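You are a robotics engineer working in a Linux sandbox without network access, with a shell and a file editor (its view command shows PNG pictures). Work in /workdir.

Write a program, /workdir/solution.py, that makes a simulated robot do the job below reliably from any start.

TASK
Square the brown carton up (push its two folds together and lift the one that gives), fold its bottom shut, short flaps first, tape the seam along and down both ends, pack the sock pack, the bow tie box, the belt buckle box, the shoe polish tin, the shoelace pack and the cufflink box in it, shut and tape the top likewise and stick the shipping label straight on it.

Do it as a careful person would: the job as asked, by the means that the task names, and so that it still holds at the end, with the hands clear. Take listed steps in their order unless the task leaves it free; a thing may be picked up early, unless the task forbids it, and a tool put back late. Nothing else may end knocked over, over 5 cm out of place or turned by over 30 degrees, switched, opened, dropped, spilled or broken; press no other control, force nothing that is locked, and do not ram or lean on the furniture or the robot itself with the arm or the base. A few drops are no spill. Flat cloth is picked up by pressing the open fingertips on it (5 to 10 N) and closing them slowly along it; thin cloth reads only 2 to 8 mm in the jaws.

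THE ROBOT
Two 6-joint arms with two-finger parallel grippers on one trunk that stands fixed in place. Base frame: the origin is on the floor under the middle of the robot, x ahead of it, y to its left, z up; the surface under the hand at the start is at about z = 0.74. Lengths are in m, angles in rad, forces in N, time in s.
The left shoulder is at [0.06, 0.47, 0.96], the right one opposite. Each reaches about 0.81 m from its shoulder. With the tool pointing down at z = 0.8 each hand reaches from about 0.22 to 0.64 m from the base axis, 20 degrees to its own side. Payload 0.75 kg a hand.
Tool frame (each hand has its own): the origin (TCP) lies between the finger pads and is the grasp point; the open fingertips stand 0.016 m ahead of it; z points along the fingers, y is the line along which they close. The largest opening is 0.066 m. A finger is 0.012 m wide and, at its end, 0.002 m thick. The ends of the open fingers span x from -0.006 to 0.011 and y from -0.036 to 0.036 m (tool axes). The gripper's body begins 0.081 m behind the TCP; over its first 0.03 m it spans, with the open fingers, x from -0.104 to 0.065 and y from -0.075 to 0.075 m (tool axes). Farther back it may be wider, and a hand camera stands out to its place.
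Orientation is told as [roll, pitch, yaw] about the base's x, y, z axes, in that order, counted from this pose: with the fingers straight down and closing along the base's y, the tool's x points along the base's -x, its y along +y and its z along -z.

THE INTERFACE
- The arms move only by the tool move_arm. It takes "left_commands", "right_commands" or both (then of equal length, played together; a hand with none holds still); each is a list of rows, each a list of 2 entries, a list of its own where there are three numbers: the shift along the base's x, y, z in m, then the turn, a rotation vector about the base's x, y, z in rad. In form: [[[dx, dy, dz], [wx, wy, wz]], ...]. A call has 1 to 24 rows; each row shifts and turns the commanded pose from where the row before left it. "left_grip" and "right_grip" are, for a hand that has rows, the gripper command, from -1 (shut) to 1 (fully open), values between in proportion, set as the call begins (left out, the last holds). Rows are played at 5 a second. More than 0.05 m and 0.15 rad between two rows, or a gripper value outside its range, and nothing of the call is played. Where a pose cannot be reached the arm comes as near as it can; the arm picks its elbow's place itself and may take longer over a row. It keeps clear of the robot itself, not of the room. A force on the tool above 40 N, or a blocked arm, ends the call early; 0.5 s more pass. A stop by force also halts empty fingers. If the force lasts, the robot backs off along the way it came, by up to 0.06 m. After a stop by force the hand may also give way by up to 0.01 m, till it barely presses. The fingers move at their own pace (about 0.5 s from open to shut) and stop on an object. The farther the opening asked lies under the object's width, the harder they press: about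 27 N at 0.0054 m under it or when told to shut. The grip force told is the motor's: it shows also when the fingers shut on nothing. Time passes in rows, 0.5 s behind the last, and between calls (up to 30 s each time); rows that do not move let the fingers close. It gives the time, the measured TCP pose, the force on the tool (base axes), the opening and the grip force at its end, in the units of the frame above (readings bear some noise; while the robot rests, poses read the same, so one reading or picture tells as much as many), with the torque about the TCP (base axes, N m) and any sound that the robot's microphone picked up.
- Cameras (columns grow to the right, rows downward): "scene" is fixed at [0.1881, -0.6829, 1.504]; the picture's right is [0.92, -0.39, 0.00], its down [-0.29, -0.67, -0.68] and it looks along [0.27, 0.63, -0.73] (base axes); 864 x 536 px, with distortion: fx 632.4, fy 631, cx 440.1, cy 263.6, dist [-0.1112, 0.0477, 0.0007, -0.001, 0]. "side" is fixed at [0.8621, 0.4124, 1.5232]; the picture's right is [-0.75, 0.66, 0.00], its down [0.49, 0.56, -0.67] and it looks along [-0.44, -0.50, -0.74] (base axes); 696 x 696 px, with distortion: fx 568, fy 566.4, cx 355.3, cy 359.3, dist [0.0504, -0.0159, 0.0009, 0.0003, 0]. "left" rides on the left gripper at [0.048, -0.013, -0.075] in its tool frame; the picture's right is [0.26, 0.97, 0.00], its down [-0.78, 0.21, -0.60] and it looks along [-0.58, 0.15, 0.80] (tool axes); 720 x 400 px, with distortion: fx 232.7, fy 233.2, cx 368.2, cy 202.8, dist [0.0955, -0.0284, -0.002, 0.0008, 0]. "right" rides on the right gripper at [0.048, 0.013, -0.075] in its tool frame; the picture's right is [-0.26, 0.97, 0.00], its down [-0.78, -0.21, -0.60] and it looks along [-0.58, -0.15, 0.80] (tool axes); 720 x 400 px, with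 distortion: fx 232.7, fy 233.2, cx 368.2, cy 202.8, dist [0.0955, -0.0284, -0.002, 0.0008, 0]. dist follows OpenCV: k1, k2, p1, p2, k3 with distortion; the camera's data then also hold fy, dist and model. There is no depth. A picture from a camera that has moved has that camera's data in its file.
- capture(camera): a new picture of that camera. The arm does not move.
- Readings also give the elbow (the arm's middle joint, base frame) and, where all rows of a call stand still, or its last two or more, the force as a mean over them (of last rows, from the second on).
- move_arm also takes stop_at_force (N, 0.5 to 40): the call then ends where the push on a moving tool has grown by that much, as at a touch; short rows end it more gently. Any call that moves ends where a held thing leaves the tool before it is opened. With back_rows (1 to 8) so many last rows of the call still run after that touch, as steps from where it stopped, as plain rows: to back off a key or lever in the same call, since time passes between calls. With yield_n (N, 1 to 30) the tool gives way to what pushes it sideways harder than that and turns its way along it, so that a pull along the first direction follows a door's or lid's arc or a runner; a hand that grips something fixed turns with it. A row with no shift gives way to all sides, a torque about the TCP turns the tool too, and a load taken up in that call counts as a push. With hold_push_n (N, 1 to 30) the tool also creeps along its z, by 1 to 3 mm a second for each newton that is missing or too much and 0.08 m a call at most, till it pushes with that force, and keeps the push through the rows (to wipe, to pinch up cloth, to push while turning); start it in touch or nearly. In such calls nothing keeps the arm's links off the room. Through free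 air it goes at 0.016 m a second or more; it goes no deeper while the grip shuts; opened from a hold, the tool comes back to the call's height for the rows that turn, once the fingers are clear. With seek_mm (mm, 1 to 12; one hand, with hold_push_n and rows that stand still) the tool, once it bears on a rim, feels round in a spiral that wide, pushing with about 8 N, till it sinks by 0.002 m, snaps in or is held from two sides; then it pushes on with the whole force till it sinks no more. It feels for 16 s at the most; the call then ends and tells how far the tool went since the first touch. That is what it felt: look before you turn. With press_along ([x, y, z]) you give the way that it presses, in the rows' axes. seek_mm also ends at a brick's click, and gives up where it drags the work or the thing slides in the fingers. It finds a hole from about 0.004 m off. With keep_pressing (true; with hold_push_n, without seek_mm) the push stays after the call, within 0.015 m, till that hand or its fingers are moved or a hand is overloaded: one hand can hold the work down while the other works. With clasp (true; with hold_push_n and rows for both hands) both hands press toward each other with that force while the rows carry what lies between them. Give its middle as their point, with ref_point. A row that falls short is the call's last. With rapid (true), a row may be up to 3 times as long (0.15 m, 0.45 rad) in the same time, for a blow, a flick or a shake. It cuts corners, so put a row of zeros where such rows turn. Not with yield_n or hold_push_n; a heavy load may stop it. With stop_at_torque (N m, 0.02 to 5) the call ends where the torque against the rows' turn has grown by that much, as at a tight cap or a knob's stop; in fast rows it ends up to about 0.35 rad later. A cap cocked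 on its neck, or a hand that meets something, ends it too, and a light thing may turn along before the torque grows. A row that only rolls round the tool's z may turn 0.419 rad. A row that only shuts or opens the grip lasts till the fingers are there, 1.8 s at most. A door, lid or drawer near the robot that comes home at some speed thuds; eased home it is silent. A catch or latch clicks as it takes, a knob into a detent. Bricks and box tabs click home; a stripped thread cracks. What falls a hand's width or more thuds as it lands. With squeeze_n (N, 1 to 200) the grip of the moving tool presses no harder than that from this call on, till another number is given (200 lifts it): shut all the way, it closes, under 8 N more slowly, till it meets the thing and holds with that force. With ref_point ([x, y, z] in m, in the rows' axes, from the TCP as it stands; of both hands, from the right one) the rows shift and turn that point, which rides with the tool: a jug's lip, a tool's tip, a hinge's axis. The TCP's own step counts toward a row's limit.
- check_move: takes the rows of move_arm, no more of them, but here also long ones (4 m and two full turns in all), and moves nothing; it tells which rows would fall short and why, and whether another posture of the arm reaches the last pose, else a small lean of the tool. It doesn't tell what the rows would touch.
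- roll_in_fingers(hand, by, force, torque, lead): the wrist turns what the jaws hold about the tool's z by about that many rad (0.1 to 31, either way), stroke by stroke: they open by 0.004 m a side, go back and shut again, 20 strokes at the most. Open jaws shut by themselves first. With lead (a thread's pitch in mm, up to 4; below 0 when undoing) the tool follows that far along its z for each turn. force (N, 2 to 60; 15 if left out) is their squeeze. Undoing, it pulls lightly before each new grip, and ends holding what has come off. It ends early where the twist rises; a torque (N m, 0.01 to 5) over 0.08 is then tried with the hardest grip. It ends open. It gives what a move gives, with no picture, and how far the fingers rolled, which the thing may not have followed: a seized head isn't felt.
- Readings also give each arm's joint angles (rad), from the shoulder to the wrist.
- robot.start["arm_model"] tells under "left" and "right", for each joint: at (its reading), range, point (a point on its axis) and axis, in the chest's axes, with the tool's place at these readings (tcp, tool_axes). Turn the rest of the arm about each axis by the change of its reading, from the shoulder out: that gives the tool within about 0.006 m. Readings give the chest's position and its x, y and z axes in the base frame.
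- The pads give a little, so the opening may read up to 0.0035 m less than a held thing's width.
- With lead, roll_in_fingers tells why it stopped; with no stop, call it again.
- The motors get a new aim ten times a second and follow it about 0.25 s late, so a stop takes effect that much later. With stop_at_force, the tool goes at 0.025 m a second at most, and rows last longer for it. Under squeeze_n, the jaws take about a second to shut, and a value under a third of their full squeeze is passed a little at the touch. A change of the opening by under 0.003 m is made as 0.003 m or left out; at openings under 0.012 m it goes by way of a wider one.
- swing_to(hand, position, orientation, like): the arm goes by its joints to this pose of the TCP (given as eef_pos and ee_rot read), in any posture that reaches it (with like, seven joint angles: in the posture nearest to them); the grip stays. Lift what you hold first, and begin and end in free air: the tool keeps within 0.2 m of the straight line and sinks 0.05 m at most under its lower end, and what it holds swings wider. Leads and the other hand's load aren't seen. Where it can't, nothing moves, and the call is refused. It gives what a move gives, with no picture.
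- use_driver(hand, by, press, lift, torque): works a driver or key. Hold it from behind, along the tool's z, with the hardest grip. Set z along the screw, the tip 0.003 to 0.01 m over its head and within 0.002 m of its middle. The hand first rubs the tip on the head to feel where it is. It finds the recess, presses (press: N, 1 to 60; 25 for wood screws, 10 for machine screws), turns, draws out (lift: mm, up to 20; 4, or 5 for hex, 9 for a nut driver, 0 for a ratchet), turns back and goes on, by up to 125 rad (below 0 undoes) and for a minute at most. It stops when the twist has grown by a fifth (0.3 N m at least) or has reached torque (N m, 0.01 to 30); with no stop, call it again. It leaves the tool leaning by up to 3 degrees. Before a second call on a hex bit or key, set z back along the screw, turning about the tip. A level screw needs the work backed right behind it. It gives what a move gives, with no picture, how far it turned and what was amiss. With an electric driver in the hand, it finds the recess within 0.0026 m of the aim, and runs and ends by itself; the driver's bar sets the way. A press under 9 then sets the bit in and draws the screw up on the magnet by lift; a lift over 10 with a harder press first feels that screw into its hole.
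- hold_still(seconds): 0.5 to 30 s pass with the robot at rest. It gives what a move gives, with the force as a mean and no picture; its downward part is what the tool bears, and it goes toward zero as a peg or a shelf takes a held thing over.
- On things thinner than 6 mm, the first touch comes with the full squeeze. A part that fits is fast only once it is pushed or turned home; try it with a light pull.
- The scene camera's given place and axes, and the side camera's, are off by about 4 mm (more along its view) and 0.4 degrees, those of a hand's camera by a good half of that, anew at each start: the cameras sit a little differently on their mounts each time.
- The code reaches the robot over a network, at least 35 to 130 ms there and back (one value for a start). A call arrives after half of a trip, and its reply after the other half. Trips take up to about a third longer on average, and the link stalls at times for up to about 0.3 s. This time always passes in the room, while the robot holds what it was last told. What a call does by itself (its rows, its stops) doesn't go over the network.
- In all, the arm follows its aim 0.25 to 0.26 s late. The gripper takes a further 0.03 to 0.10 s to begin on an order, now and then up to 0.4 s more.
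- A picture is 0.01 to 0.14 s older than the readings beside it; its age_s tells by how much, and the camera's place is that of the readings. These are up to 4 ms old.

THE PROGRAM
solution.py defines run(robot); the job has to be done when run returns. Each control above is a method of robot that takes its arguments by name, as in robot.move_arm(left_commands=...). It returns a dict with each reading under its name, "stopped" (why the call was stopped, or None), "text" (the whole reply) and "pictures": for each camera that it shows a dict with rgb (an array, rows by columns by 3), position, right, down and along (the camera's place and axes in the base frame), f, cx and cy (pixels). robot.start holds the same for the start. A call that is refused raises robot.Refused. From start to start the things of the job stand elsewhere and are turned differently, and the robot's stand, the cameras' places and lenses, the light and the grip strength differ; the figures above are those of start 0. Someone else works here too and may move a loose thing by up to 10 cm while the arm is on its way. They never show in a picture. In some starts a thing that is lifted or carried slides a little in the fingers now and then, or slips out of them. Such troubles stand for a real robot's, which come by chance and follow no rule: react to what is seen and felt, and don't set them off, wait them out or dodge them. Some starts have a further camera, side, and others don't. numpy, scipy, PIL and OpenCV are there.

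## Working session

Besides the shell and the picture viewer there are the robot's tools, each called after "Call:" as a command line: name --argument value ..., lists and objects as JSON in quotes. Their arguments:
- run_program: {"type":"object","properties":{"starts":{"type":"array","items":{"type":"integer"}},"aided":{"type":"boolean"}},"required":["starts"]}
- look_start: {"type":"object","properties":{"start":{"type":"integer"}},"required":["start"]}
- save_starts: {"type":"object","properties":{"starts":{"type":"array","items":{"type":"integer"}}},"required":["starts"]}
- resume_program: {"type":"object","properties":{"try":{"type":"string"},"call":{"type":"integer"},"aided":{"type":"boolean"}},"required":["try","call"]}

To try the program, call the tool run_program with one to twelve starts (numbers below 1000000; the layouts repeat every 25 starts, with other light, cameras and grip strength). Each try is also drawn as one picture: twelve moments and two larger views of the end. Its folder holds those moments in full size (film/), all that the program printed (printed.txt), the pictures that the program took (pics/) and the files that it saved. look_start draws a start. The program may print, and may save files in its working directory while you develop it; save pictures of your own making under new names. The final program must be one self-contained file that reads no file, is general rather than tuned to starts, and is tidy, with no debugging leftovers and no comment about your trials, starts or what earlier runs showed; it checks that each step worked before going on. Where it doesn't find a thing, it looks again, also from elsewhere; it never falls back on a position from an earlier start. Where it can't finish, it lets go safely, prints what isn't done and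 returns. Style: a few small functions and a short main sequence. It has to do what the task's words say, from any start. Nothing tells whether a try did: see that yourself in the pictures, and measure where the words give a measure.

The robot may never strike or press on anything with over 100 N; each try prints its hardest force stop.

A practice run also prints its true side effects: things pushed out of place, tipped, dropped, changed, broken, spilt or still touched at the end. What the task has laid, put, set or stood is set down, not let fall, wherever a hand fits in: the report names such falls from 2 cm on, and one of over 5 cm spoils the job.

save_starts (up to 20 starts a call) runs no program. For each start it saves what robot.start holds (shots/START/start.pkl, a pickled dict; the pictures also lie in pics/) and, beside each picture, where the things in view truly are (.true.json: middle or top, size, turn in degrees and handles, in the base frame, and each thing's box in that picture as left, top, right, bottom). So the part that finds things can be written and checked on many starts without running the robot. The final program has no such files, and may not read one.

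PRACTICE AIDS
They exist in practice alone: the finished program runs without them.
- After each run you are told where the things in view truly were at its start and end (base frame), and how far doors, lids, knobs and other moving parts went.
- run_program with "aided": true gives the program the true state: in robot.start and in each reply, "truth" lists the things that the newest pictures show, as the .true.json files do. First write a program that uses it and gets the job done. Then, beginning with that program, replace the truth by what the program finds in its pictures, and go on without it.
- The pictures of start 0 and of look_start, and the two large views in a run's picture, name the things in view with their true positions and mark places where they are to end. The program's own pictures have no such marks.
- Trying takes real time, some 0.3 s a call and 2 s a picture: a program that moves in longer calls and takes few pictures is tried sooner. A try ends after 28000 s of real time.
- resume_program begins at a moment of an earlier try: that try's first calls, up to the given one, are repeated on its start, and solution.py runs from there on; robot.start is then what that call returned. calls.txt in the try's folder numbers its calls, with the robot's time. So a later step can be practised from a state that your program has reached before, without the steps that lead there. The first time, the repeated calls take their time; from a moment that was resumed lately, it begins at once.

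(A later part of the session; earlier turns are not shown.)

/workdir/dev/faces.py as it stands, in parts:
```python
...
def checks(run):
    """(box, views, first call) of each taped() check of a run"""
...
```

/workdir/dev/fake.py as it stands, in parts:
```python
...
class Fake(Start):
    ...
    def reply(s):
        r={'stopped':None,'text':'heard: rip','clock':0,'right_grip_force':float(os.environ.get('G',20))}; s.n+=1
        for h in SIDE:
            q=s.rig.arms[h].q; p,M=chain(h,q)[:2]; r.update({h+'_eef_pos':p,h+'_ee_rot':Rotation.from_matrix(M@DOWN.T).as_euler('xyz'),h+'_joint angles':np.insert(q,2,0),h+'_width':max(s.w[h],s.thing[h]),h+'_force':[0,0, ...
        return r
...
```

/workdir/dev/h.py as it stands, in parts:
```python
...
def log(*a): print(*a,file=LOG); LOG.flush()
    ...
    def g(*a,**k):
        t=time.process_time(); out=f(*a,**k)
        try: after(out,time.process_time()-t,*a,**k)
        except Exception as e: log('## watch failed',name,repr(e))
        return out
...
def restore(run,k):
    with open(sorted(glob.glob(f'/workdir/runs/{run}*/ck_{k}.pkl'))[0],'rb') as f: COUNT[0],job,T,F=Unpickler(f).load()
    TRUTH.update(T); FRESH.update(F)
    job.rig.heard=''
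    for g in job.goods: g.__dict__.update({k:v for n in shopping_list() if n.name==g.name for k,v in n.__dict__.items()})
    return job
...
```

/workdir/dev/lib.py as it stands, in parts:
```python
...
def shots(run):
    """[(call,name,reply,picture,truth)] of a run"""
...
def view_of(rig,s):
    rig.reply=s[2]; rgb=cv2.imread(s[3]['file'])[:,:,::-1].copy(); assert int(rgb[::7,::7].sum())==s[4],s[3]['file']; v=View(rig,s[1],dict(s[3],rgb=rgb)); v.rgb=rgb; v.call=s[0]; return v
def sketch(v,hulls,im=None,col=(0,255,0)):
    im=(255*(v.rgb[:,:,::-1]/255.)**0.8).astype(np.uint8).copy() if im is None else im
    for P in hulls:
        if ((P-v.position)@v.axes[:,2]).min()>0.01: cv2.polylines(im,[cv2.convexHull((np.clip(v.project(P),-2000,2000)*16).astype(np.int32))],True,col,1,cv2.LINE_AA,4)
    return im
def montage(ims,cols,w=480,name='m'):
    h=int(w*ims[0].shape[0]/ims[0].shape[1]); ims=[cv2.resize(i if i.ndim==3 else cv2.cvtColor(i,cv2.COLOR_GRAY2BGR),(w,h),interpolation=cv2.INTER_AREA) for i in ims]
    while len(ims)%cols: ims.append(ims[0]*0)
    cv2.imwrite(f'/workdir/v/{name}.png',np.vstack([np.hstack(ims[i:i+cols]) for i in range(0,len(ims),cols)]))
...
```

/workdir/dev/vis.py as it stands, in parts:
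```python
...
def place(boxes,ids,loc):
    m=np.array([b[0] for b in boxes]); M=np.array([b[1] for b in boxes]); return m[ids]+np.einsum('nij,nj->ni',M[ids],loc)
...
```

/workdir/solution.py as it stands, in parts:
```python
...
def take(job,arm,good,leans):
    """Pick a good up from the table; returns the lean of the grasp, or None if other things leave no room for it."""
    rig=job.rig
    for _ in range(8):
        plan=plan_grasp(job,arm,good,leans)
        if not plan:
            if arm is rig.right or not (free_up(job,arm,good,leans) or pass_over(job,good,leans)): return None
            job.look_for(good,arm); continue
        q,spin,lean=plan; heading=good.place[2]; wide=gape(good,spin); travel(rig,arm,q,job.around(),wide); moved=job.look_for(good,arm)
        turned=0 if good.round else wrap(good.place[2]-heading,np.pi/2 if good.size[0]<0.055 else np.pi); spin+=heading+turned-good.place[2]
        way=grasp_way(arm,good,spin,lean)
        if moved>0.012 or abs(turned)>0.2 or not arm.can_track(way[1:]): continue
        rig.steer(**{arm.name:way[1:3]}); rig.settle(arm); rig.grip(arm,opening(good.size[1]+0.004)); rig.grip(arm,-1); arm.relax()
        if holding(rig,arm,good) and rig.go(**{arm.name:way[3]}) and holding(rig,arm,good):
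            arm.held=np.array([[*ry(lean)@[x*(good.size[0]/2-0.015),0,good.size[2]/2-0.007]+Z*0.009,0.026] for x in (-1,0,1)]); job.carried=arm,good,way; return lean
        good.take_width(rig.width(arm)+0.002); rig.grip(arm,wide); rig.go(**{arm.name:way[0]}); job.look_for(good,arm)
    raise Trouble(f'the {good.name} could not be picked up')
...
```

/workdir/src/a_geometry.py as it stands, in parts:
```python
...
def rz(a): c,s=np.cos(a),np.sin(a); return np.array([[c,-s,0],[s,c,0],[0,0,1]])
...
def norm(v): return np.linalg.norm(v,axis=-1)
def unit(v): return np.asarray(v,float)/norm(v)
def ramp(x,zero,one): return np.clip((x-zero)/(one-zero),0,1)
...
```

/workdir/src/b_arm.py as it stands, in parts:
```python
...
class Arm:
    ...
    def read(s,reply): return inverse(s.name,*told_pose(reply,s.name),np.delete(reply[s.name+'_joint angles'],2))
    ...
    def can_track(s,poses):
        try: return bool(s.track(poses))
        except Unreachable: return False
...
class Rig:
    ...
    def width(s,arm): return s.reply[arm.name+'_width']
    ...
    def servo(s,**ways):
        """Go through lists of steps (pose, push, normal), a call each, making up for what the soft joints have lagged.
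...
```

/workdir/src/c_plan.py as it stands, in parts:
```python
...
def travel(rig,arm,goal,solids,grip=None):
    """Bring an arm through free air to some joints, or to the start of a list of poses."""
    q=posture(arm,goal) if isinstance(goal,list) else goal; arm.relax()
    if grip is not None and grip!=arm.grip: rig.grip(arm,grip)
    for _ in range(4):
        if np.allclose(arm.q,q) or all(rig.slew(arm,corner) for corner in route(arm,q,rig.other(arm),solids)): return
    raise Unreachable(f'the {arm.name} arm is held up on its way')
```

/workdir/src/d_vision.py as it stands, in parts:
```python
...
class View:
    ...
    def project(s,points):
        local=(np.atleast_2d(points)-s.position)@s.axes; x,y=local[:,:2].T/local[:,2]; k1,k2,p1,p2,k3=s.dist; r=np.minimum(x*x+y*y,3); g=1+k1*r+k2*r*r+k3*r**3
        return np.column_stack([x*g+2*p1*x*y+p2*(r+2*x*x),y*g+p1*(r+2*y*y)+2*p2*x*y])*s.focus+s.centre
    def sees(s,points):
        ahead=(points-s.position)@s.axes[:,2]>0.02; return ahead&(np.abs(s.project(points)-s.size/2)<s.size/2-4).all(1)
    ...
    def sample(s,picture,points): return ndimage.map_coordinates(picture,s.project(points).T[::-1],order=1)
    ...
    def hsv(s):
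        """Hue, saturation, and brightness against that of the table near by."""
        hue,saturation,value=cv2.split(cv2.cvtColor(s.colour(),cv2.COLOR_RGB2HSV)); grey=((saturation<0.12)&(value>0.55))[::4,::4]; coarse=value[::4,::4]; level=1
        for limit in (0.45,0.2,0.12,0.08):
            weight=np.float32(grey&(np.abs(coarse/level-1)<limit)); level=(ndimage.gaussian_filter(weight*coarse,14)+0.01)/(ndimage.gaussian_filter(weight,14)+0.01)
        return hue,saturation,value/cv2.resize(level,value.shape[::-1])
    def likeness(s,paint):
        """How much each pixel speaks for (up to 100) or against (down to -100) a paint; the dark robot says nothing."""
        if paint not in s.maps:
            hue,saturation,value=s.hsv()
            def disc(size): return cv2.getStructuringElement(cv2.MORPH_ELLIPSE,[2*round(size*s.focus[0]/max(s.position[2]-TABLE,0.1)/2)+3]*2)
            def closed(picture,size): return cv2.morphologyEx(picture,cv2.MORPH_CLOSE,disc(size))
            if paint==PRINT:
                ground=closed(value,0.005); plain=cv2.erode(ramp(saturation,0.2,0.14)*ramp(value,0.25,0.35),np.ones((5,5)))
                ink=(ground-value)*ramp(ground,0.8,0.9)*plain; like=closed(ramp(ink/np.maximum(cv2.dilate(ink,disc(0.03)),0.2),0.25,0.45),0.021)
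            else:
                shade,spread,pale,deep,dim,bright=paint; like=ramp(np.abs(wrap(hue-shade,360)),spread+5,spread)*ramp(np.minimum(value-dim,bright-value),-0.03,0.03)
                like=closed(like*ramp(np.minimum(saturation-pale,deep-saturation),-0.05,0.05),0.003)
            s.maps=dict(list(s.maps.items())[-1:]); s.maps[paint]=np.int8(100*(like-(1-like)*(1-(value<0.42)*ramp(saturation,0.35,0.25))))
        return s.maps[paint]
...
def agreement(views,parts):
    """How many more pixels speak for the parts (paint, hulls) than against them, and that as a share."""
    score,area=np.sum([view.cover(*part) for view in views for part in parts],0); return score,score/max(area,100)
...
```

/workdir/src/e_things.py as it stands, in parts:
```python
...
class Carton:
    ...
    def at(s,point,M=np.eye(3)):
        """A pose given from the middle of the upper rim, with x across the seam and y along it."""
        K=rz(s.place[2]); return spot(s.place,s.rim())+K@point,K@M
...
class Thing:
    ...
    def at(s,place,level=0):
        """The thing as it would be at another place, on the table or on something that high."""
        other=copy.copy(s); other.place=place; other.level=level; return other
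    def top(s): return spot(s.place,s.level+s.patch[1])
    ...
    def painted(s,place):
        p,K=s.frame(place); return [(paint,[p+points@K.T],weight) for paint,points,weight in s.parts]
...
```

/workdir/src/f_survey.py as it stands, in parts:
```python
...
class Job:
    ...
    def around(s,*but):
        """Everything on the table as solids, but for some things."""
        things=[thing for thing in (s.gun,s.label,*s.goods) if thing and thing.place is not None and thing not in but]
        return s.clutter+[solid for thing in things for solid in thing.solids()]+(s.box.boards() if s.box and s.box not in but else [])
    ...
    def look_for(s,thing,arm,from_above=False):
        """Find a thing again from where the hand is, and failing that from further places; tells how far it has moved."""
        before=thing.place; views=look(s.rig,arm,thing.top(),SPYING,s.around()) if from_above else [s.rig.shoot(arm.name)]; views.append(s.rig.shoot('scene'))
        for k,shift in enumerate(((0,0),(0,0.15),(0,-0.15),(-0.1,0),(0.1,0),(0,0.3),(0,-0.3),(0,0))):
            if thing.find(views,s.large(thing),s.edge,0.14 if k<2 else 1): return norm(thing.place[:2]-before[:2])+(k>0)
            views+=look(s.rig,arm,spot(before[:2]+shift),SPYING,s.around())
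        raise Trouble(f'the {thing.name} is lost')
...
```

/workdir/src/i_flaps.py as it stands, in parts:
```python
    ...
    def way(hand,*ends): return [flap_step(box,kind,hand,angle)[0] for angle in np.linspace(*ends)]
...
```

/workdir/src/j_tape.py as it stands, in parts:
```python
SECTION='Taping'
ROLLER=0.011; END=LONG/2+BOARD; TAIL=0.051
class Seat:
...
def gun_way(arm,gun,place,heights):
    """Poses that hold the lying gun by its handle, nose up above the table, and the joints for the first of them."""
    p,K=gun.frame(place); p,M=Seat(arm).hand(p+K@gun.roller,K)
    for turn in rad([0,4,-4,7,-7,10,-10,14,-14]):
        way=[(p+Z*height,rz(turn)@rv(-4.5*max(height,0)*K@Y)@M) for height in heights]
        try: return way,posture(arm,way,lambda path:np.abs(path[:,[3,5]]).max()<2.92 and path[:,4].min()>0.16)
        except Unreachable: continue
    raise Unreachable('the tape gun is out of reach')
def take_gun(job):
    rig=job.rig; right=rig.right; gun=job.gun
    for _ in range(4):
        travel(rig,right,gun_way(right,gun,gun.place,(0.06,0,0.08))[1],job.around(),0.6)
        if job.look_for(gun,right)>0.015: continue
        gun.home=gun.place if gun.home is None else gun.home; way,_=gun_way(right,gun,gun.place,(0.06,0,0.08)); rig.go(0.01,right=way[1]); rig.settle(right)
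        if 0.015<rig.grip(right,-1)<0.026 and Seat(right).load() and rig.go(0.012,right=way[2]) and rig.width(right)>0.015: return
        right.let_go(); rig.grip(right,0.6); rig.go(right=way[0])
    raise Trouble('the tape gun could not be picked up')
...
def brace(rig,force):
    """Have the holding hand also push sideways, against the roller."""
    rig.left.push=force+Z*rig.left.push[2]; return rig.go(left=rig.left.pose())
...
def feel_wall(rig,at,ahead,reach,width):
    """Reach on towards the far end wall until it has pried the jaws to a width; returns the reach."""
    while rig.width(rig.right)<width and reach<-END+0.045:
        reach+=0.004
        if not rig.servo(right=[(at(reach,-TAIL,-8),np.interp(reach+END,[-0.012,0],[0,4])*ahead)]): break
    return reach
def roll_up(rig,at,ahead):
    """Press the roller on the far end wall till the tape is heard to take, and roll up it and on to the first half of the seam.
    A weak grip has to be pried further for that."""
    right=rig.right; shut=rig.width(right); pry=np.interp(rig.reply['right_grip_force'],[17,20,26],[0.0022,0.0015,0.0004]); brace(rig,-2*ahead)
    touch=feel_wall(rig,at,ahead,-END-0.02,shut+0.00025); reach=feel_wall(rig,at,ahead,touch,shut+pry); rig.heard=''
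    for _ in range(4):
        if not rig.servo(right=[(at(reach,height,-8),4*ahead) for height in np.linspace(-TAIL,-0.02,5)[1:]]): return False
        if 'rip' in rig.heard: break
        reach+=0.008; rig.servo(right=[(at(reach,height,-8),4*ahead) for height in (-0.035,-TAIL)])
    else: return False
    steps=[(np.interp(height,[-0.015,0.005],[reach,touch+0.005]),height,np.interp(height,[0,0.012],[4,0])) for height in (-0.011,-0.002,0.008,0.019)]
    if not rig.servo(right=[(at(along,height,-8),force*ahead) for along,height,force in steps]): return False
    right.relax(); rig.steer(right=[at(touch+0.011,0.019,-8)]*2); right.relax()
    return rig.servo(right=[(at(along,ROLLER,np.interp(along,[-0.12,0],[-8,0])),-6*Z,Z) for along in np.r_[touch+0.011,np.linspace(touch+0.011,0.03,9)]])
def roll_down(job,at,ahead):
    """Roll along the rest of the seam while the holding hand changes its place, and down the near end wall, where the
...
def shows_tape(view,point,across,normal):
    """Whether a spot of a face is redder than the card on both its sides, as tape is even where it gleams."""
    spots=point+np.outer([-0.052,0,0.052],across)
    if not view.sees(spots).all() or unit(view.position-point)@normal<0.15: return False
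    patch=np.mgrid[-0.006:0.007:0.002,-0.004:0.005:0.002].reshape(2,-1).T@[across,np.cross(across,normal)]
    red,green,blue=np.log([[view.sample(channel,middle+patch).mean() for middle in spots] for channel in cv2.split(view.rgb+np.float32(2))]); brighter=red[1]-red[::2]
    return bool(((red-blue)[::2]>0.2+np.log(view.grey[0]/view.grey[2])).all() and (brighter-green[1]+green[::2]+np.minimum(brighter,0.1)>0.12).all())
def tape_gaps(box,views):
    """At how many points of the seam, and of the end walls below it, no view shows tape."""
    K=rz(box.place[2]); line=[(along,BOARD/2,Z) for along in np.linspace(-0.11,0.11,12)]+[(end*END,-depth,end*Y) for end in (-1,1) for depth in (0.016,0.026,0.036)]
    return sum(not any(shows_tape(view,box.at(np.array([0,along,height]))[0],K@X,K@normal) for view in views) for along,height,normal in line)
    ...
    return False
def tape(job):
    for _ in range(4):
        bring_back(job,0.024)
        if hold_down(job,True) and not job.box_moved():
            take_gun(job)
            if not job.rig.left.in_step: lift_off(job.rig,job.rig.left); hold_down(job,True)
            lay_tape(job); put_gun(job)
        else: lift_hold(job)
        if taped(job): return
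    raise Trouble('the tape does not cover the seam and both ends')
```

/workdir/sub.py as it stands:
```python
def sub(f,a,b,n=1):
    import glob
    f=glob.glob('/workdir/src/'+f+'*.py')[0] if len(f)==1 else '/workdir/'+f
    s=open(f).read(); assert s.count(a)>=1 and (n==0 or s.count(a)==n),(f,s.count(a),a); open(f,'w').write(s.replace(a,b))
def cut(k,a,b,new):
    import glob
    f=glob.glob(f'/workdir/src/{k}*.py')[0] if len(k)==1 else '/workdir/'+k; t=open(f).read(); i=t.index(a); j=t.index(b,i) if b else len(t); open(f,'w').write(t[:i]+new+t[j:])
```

```bash
cd /workdir; cat > /tmp/e.py <<'EOF'
exec(open('/workdir/sub.py').read())
sub('j','TAIL=0.051','TAIL=0.053')
cut('j','def roll_up','    if not rig.servo(right=[(at(along,height,-8),force*ahead)','''def roll_up(rig,at,ahead):
    """Press the roller on the far end wall and roll up it, reaching further while no tape is heard to come off the roll, and
    go on over the first half of the seam. A weak grip has to be pried further for that."""
    right=rig.right; shut=rig.width(right); pry=np.interp(rig.reply['right_grip_force'],[17,20,26],[0.0022,0.0015,0.0005]); brace(rig,-2*ahead); rig.heard=''
    touch=feel_wall(rig,at,ahead,-END-0.02,shut+0.00025); reach=feel_wall(rig,at,ahead,touch,shut+pry)
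    for _ in range(3):
        for height in np.linspace(-TAIL,-0.013,6)[1:]:
            rips=rig.heard.count('rip')
            if not rig.servo(right=[(at(reach,height,-8),4*ahead)]): return False
            reach+=0.0015*(rig.heard.count('rip')==rips and rig.width(right)<shut+0.003)
        if rig.heard.count('rip')>1: break
        rig.servo(right=[(at(reach,height,-8),4*ahead) for height in (-0.033,-TAIL)])
    else: return False
    steps=[(np.interp(height,[-0.01,0.007],[reach,touch+0.005]),height,np.interp(height,[0,0.012],[4,0])) for height in (-0.006,0.001,0.009,0.019)]
''')
EOF
python3 /tmp/e.py; cat dev/faces.py; python3 dev/faces.py 083_start55:0 083_start53:0 083_start56:0:-1
```

```text
"""faces.py RUN:call ... : rectified end walls and top of the carton from the views of a taped() check"""
exec(open('/workdir/dev/lib.py').read())
import re
def checks(run):
    """(box, views, first call) of each taped() check of a run"""
    d=sorted(glob.glob(f'/workdir/runs/{run}*'))[-1]; job=restore(run,5); S=shots(run); out=[]; step=0; box=None
    for l in open(d+'/log.txt'):
        if m:=re.match(r'## STEP (\d+)',l): step=int(m[1])
        if m:=re.match(r'## (\d+) box [1-9]\d* U .*?s \[(.*?)\] (\S+) c',l): box=Carton([*map(float,m[2].split()),rad(float(m[3]))],True,step>6); box.flaps[:]=90; first=int(m[1])
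        if m:=re.match(r'## (\d+) tape_gaps',l):
            if not out or out[-1][2]!=first: out.append([box,None,first,0])
            out[-1][3]=int(m[1])
    for o in out: o[1]=lambda o=o:[view_of(job.rig,s) for s in S if o[2]-14<=s[0]<=o[3]]
    return out
def face(v,box,kind):
    u=np.arange(-0.06,0.06,0.0006)
    if kind==0: a,b=np.meshgrid(np.arange(-0.125,0.125,0.0006),u); P=np.stack([b,a,a*0+BOARD/2],-1); n=Z
    else: a,b=np.meshgrid(-np.arange(-0.005,0.11,0.0006),u); P=np.stack([b,a*0+kind*END,a],-1); n=kind*Y
    K=rz(box.place[2]); W=box.at(np.zeros(3))[0]+P.reshape(-1,3)@K.T
    if unit(v.position-W.mean(0))@(K@n)<0.15 or v.sees(W).mean()<0.5: return None
    im=np.stack([v.sample(v.rgb[:,:,c].astype(np.float32),W) for c in (2,1,0)],-1).reshape(*a.shape,3); return (255*np.clip(im/max(np.percentile(im,90),20)*0.75,0,1)).astype(np.uint8)
if __name__=='__main__':
  rows=[]
  for arg in sys.argv[1:]:
    run,k,*kinds=arg.split(':'); box,views,*_=checks(run)[int(k)]; views=views(); ims=[]
    for kind in map(int,kinds or (-1,1,0)):
        for v in views:
            im=face(v,box,kind)
            if im is not None: im=np.ascontiguousarray(im); cv2.putText(im,f'{v.name[0]}{v.call}:{kind}',(2,14),0,0.5,(255,255,255),1); ims.append(im)
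    line=[]; w=0
    for im in ims+[None]:
        if im is None or w+im.shape[1]>1900: rows.append(np.hstack(line+[np.zeros((200,1900-w,3),np.uint8)])); line=[]; w=0
        if im is not None: line.append(im); w+=im.shape[1]
  cv2.imwrite('/workdir/v/m.png',np.vstack(rows))
```

View /workdir/v/m.png

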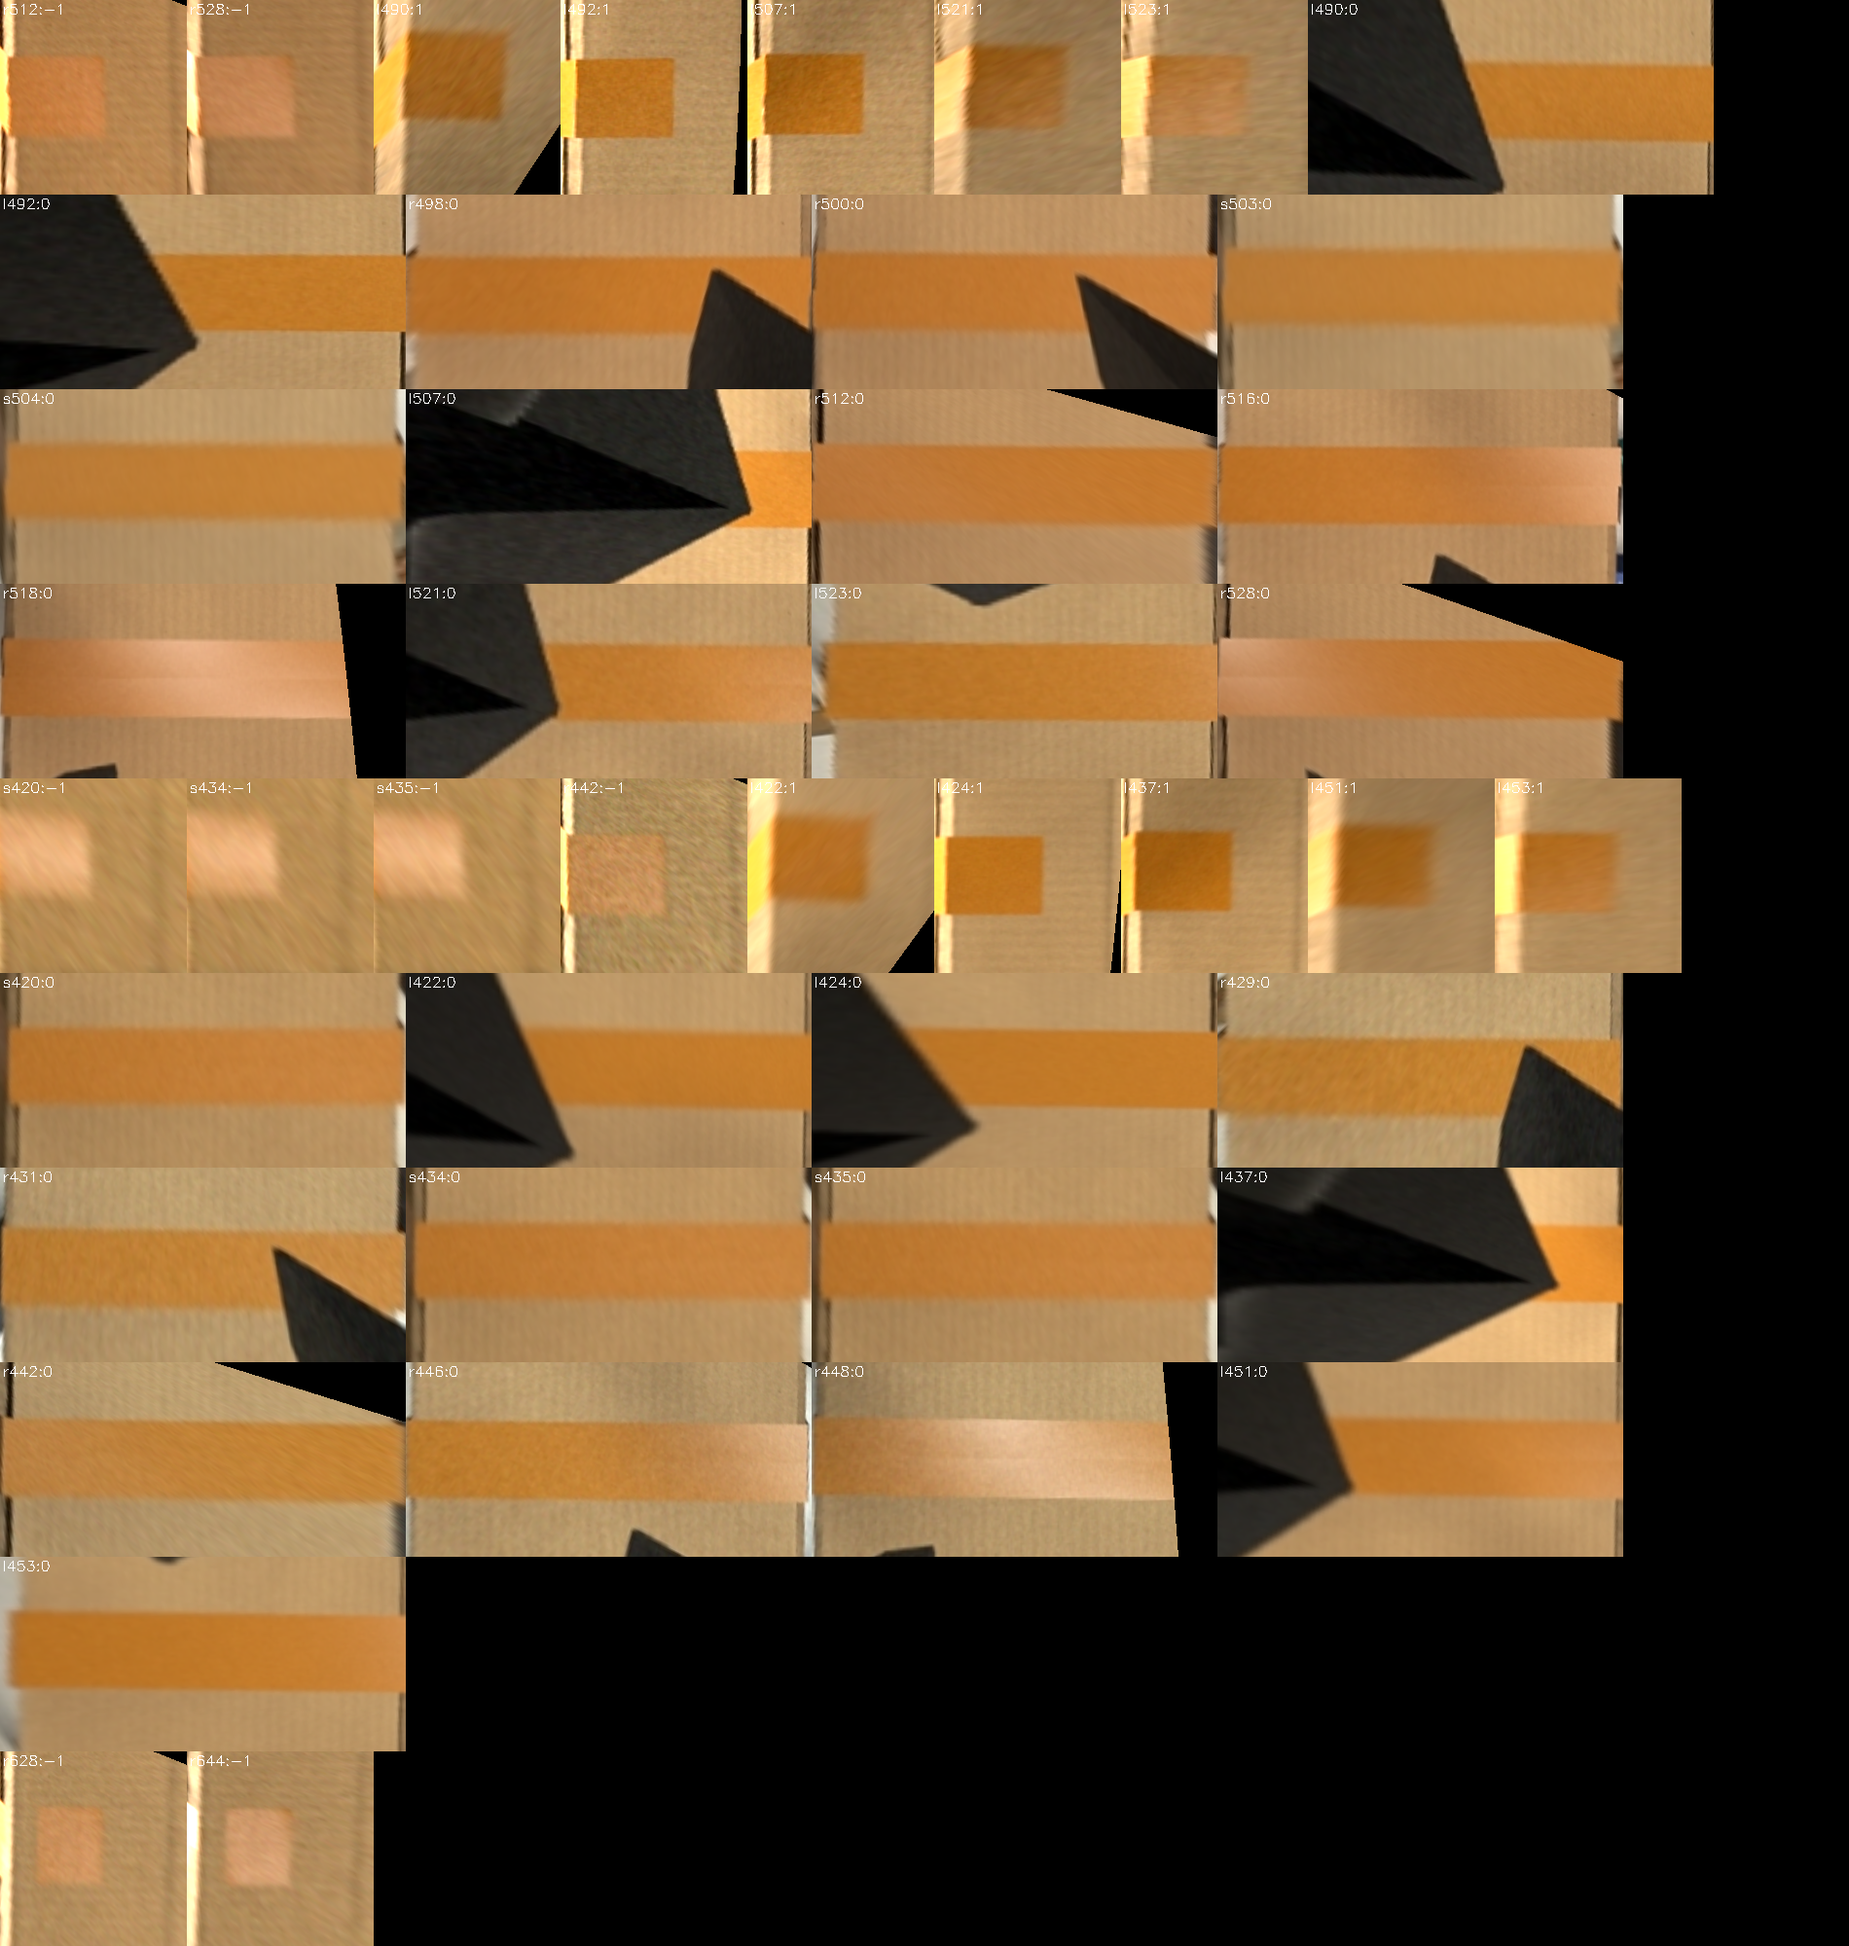

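```bash
cd /workdir; cat > /tmp/d.py <<'EOF'
import sys; __name__='x'; exec(open('/workdir/dev/faces.py').read())
def meas(view,point,across,normal):
    spots=point+np.outer([-0.052,0,0.052],across)
    if not view.sees(spots).all() or unit(view.position-point)@normal<0.15: return -9,-9
    patch=np.mgrid[-0.006:0.007:0.002,-0.004:0.005:0.002].reshape(2,-1).T@[across,np.cross(across,normal)]
    red,green,blue=np.log([[view.sample(channel,middle+patch).mean() for middle in spots] for channel in cv2.split(view.rgb+np.float32(2))]); brighter=red[1]-red[::2]
    if not ((red-blue)[::2]>0.2+np.log(view.grey[0]/view.grey[2])).all(): return -9,-9
    return (brighter-green[1]+green[::2]+np.minimum(brighter,0.1)).min(),(brighter-blue[1]+blue[::2]).min()
for run in ('083_start51','083_start53','083_start54','083_start55','083_start56','083_start57','083_start63','082_start69'):
    for box,views,a,b in checks(run):
        views=views(); K=rz(box.place[2]); out=[]
        for end in (-1,1):
            for d in (0.012,0.031,0.048,0.08):
                m=np.max([meas(v,box.at(np.array([0,end*END,-d]))[0],K@X,K@Y*end) for v in views],0); out.append('%3.0f/%-3.0f'%tuple(100*np.maximum(m,-.5)))
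            out.append('|')
        m=np.array([np.max([meas(v,box.at(np.array([0,y,BOARD/2]))[0],K@X,Z) for v in views],0) for y in np.linspace(-0.11,0.11,12)]); print(run[-2:],a,*out,(100*m.min(0)).round())
EOF
python3 /tmp/d.py
```

```text
51 396  20/11   19/7    18/6    -1/1   |  20/122  26/115  30/117   3/-1  | [24. 82.]
51 889  13/-9   12/-10  16/-0   16/-1  |  14/125  22/121  26/117  26/108 | [24. 82.]
53 434  23/21   20/13   20/11   -0/-0  |  25/136  28/132  27/131   1/3   | [25. 89.]
54 529  19/12   19/8    18/7    -0/-0  |  25/117  30/112  30/113   0/1   | [24. 81.]
54 980  24/32   22/26   21/25   22/26  |  27/100  27/76   25/55   24/30  | [24. 84.]
55 503  25/36   23/26   21/20   -2/0   |  16/139  25/124  28/115   3/7   | [24. 86.]
55 641  25/36   23/27   22/20   -2/2   |  21/137  25/122  28/113   8/13  | [25. 88.]
55 1099  21/25   18/19   21/19   20/18  |  31/108  25/71   25/53   23/26  | [24. 85.]
56 619  -0/1    20/13   20/11   -0/1   |  34/130  29/128  29/135   6/2   | [25. 88.]
56 757   1/1    20/11   19/8    -1/-0  |  34/130  28/126  29/132   8/5   | [26. 88.]
56 895  20/14   20/9    19/8    -3/0   |  25/126  27/126  29/136   4/-0  | [25. 89.]
57 428  -2/1     1/2    20/14    0/0   |  22/117  28/109  28/106  -0/1   | [24. 89.]
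57 566  22/19   21/15   20/9    -2/-0  |  23/114  27/110  30/111   1/-1  | [24. 85.]
63 450  22/21   22/17   21/16   -1/-0  |   3/1     1/0     2/-0    2/1   | [-10.  -2.]
63 585  21/14   20/12   20/12   -2/-0  |  26/126  31/134  32/132   2/1   | [24. 89.]
69 506  24/23   21/14   21/10    1/-0  |  21/129  30/125  30/130  -1/-1  | [26. 82.]
69 948  23/31   24/24   22/22   22/29  |  20/129  23/123  23/126  19/93  | [25. 86.]
```

```bash
cd /workdir; cat > /tmp/e.py <<'EOF'
exec(open('/workdir/sub.py').read())
sub('j','''    return bool(((red-blue)[::2]>0.2+np.log(view.grey[0]/view.grey[2])).all() and (brighter-green[1]+green[::2]+np.minimum(brighter,0.1)>0.12).all())''','''    on_card=(red-blue)[::2]>0.2+np.log(view.grey[0]/view.grey[2]); redder=(brighter-green[1]+green[::2]+np.minimum(brighter,0.1)>0.1)|(brighter-blue[1]+blue[::2]>0.5)
    return (on_card&redder).all()''')
sub('j','(0.016,0.026,0.036)','(0.012,0.031,0.046)')
sub('j','def tape(job):\n    for _ in range(4):','def tape(job):\n    for _ in range(3):')
EOF
python3 /tmp/e.py; grep '^##' runs/083_start51/log.txt | awk '$2>590 && $2<680' | cut -c1-110
```

```text
## 594 take 0.4188790204786391 belt buckle box 1s
## 601 set_down True belt buckle box 0s
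## 606 cufflink box True 0.79 0.2s [0.314 0.26  1.44 ] ERR [  2 -10] -1
## 614 take 0.4188790204786391 cufflink box 0s
## 621 set_down True cufflink box 0s
## 626 shoe polish tin False 0.12 0.2s [0.512 0.227 0.069] ERR [ 1 -6] 0
## 631 shoe polish tin True 0.34 0.2s [ 0.515  0.224 -0.006] ERR [ 4 -9] -0
## 635 shoe polish tin False 0.22 0.1s [ 0.515  0.224 -0.006] ERR [ 4 -9] -0
## 640 shoe polish tin True 0.40 0.2s [ 0.515  0.224 -0.017] ERR [ 4 -9] -0
## 644 shoe polish tin False 0.23 0.1s [ 0.515  0.224 -0.017] ERR [ 4 -9] -0
## 649 shoe polish tin True 0.42 0.2s [ 0.515  0.225 -0.058] ERR [ 4 -8] 0
## 653 shoe polish tin False 0.29 0.1s [ 0.515  0.225 -0.058] ERR [ 4 -8] 0
## 658 shoe polish tin True 0.45 0.2s [0.514 0.225 0.168] ERR [ 3 -8] -0
## 662 shoe polish tin True 0.78 0.2s [0.514 0.223 0.11 ] ERR [  3 -10] 0
## 670 take 0.4188790204786391 shoe polish tin 3s
## 677 set_down True shoe polish tin 0s
```

```bash
cd /workdir; cat > /tmp/d.py <<'EOF'
exec(open('/workdir/dev/lib.py').read())
job=restore('083_start51',9); g=job.goods[-1]; g.place=np.array([0.514,0.224,0]); ims=[]
for s in shots('083_start51'):
    if 624<=s[0]<=631 or 660<=s[0]<=662:
        v=view_of(job.rig,s); c=v.project(g.top())[0].astype(int); h,sa,va=v.hsv(); w=np.s_[max(c[1]-70,0):c[1]+70,max(c[0]-70,0):c[0]+70]
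        print(s[0],s[1],c,[np.round(np.percentile(x[c[1]-4:c[1]+5,c[0]-12:c[0]+12],[10,50,90]),2) for x in (h,sa,va)],agreement([v],g.painted(g.place)))
        ims+=[cv2.resize(sketch(v,g.painted(g.place)[0][1])[w],(200,200)),cv2.resize(np.uint8(v.likeness(g.paint)[w].astype(int)+128),(200,200))]
montage(ims,8,200)
EOF
python3 /tmp/d.py
```

```text
625 left [359 100] [array([142.05, 148.15, 154.  ]), array([0.07, 0.13, 0.18]), array([0.75, 0.85, 1.05])] (np.float32(577.2), np.float32(0.10974302))
626 scene [440 203] [array([30.87, 32.11, 33.36]), array([0.33, 0.35, 0.36]), array([0.6 , 0.61, 0.62])] (np.float32(-526.2039), np.float32(-1.0))
629 left [341 122] [array([135.24, 137.29, 140.42]), array([0.16, 0.28, 0.38]), array([0.58, 0.67, 0.91])] (np.float32(1035.6058), np.float32(0.66932315))
631 left [353 120] [array([133.85, 135.46, 137.47]), array([0.16, 0.32, 0.47]), array([0.57, 0.66, 0.93])] (np.float32(1181.0951), np.float32(0.70944446))
661 left [361 105] [array([129.9 , 134.3 , 137.01]), array([0.09, 0.25, 0.44]), array([0.48, 0.59, 0.89])] (np.float32(4099.343), np.float32(0.7651899))
662 scene [440 203] [array([31.57, 32.53, 33.44]), array([0.33, 0.35, 0.36]), array([0.6 , 0.61, 0.62])] (np.float32(-526.2039), np.float32(-1.0))
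```

View /workdir/v/m.png

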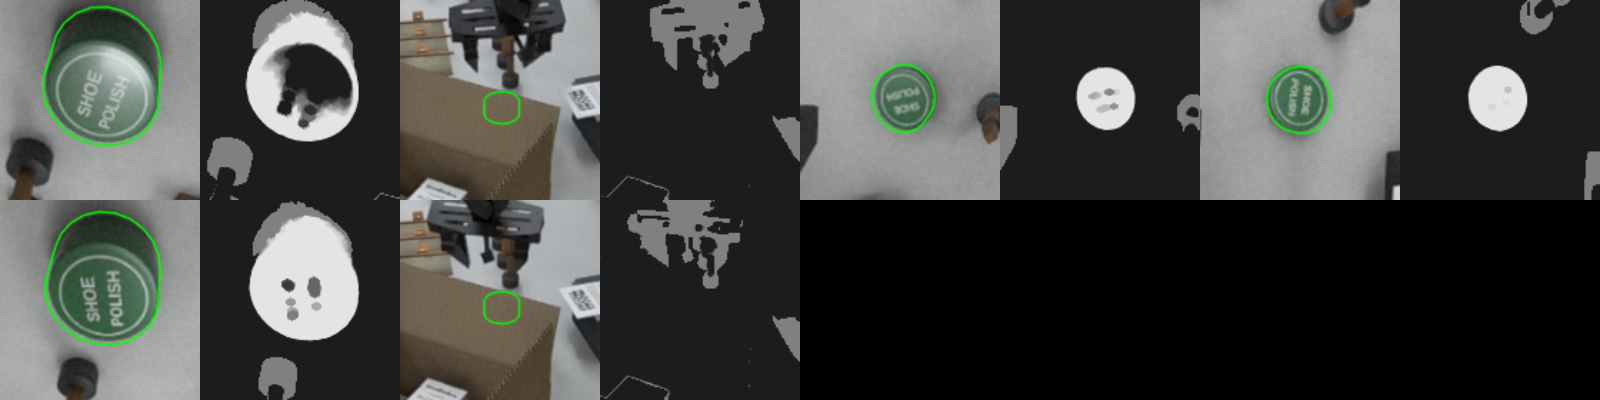

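```bash
cd /workdir; cat > /tmp/e.py <<'EOF'
exec(open('/workdir/sub.py').read())
sub('d','''s.maps=dict(list(s.maps.items())[-1:]); s.maps[paint]=np.int8(100*(like-(1-like)*(1-(value<0.42)*ramp(saturation,0.35,0.25))))''','''mute=((value<0.42)|(value>0.7)&ndimage.binary_fill_holes(like>0.5))*ramp(saturation,0.35,0.25)
            s.maps=dict(list(s.maps.items())[-1:]); s.maps[paint]=np.int8(100*(like-(1-like)*(1-mute)))''')
sub('d','a paint; the dark robot says nothing."""','a paint; the dark robot and gleams say nothing."""')
sub('f','return norm(thing.place[:2]-before[:2])+(k>0)','return norm(thing.place[:2]-before[:2])')
sub('g','''        if moved>0.012 or abs(turned)>0.2 or not arm.can_track(way[1:]): continue
''','''        if moved>0.012 or abs(turned)>0.2: continue
        travel(rig,arm,q,job.around())
        if not arm.can_track(way[1:]): continue
''')
sub('j','''        travel(rig,right,gun_way(right,gun,gun.place,(0.06,0,0.08))[1],job.around(),0.6)
        if job.look_for(gun,right)>0.015: continue
''','''        q=gun_way(right,gun,gun.place,(0.06,0,0.08))[1]; travel(rig,right,q,job.around(),0.6)
        if job.look_for(gun,right)>0.015: continue
        travel(rig,right,q,job.around())
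''')
EOF
python3 /tmp/e.py; python3 /tmp/d.py; (LAST=99 python3 dev/dry3.py 083_start59 083_start57 > /tmp/d1.txt 2>&1 & python3 dev/dry3.py 083_start52 083_start63 > /tmp/d2.txt 2>&1; wait); cat /tmp/d1.txt /tmp/d2.txt; ./mk
```

```text
625 left [359 100] [array([142.05, 148.15, 154.  ]), array([0.07, 0.13, 0.18]), array([0.75, 0.85, 1.05])] (np.float32(2590.29), np.float32(0.6873877))
626 scene [440 203] [array([30.87, 32.11, 33.36]), array([0.33, 0.35, 0.36]), array([0.6 , 0.61, 0.62])] (np.float32(-526.2039), np.float32(-1.0))
629 left [341 122] [array([135.24, 137.29, 140.42]), array([0.16, 0.28, 0.38]), array([0.58, 0.67, 0.91])] (np.float32(1078.4358), np.float32(0.67823017))
631 left [353 120] [array([133.85, 135.46, 137.47]), array([0.16, 0.32, 0.47]), array([0.57, 0.66, 0.93])] (np.float32(1187.0951), np.float32(0.71048784))
661 left [361 105] [array([129.9 , 134.3 , 137.01]), array([0.09, 0.25, 0.44]), array([0.48, 0.59, 0.89])] (np.float32(4246.423), np.float32(0.78734154))
662 scene [440 203] [array([31.57, 32.53, 33.44]), array([0.33, 0.35, 0.36]), array([0.6 , 0.61, 0.62])] (np.float32(-526.2039), np.float32(-1.0))
9 083_start59 ok drag 1 slides 1 sock @0.64,0.20:12 belt @0.42,0.32:12 shoe @0.32,0.22:12 cuffl@0.66,0.30:12 none bow t@0.35,-0.08:12 bow t@0.48,0.26:2 shoel@0.32,0.15:2 72s
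7 083_start57 ok drag 0 slides 1 bow t@0.47,0.13:12 sock @0.27,0.12:12 shoe @0.58,0.25:12 pass:True shoel@0.61,0.33:12 41s
2 083_start52 ok drag 0 slides 1 bow t@0.61,0.16:12 sock @0.58,0.27:12 shoel@0.62,0.37:12 shoe @0.28,0.20:10 cuffl@0.27,0.10:12 belt @0.39,0.38:10 57s
13 083_start63 ok drag 2 slides 0 bow t@0.59,0.30:12 sock @0.27,0.10:12 shoel@0.56,0.06:11 41s
```

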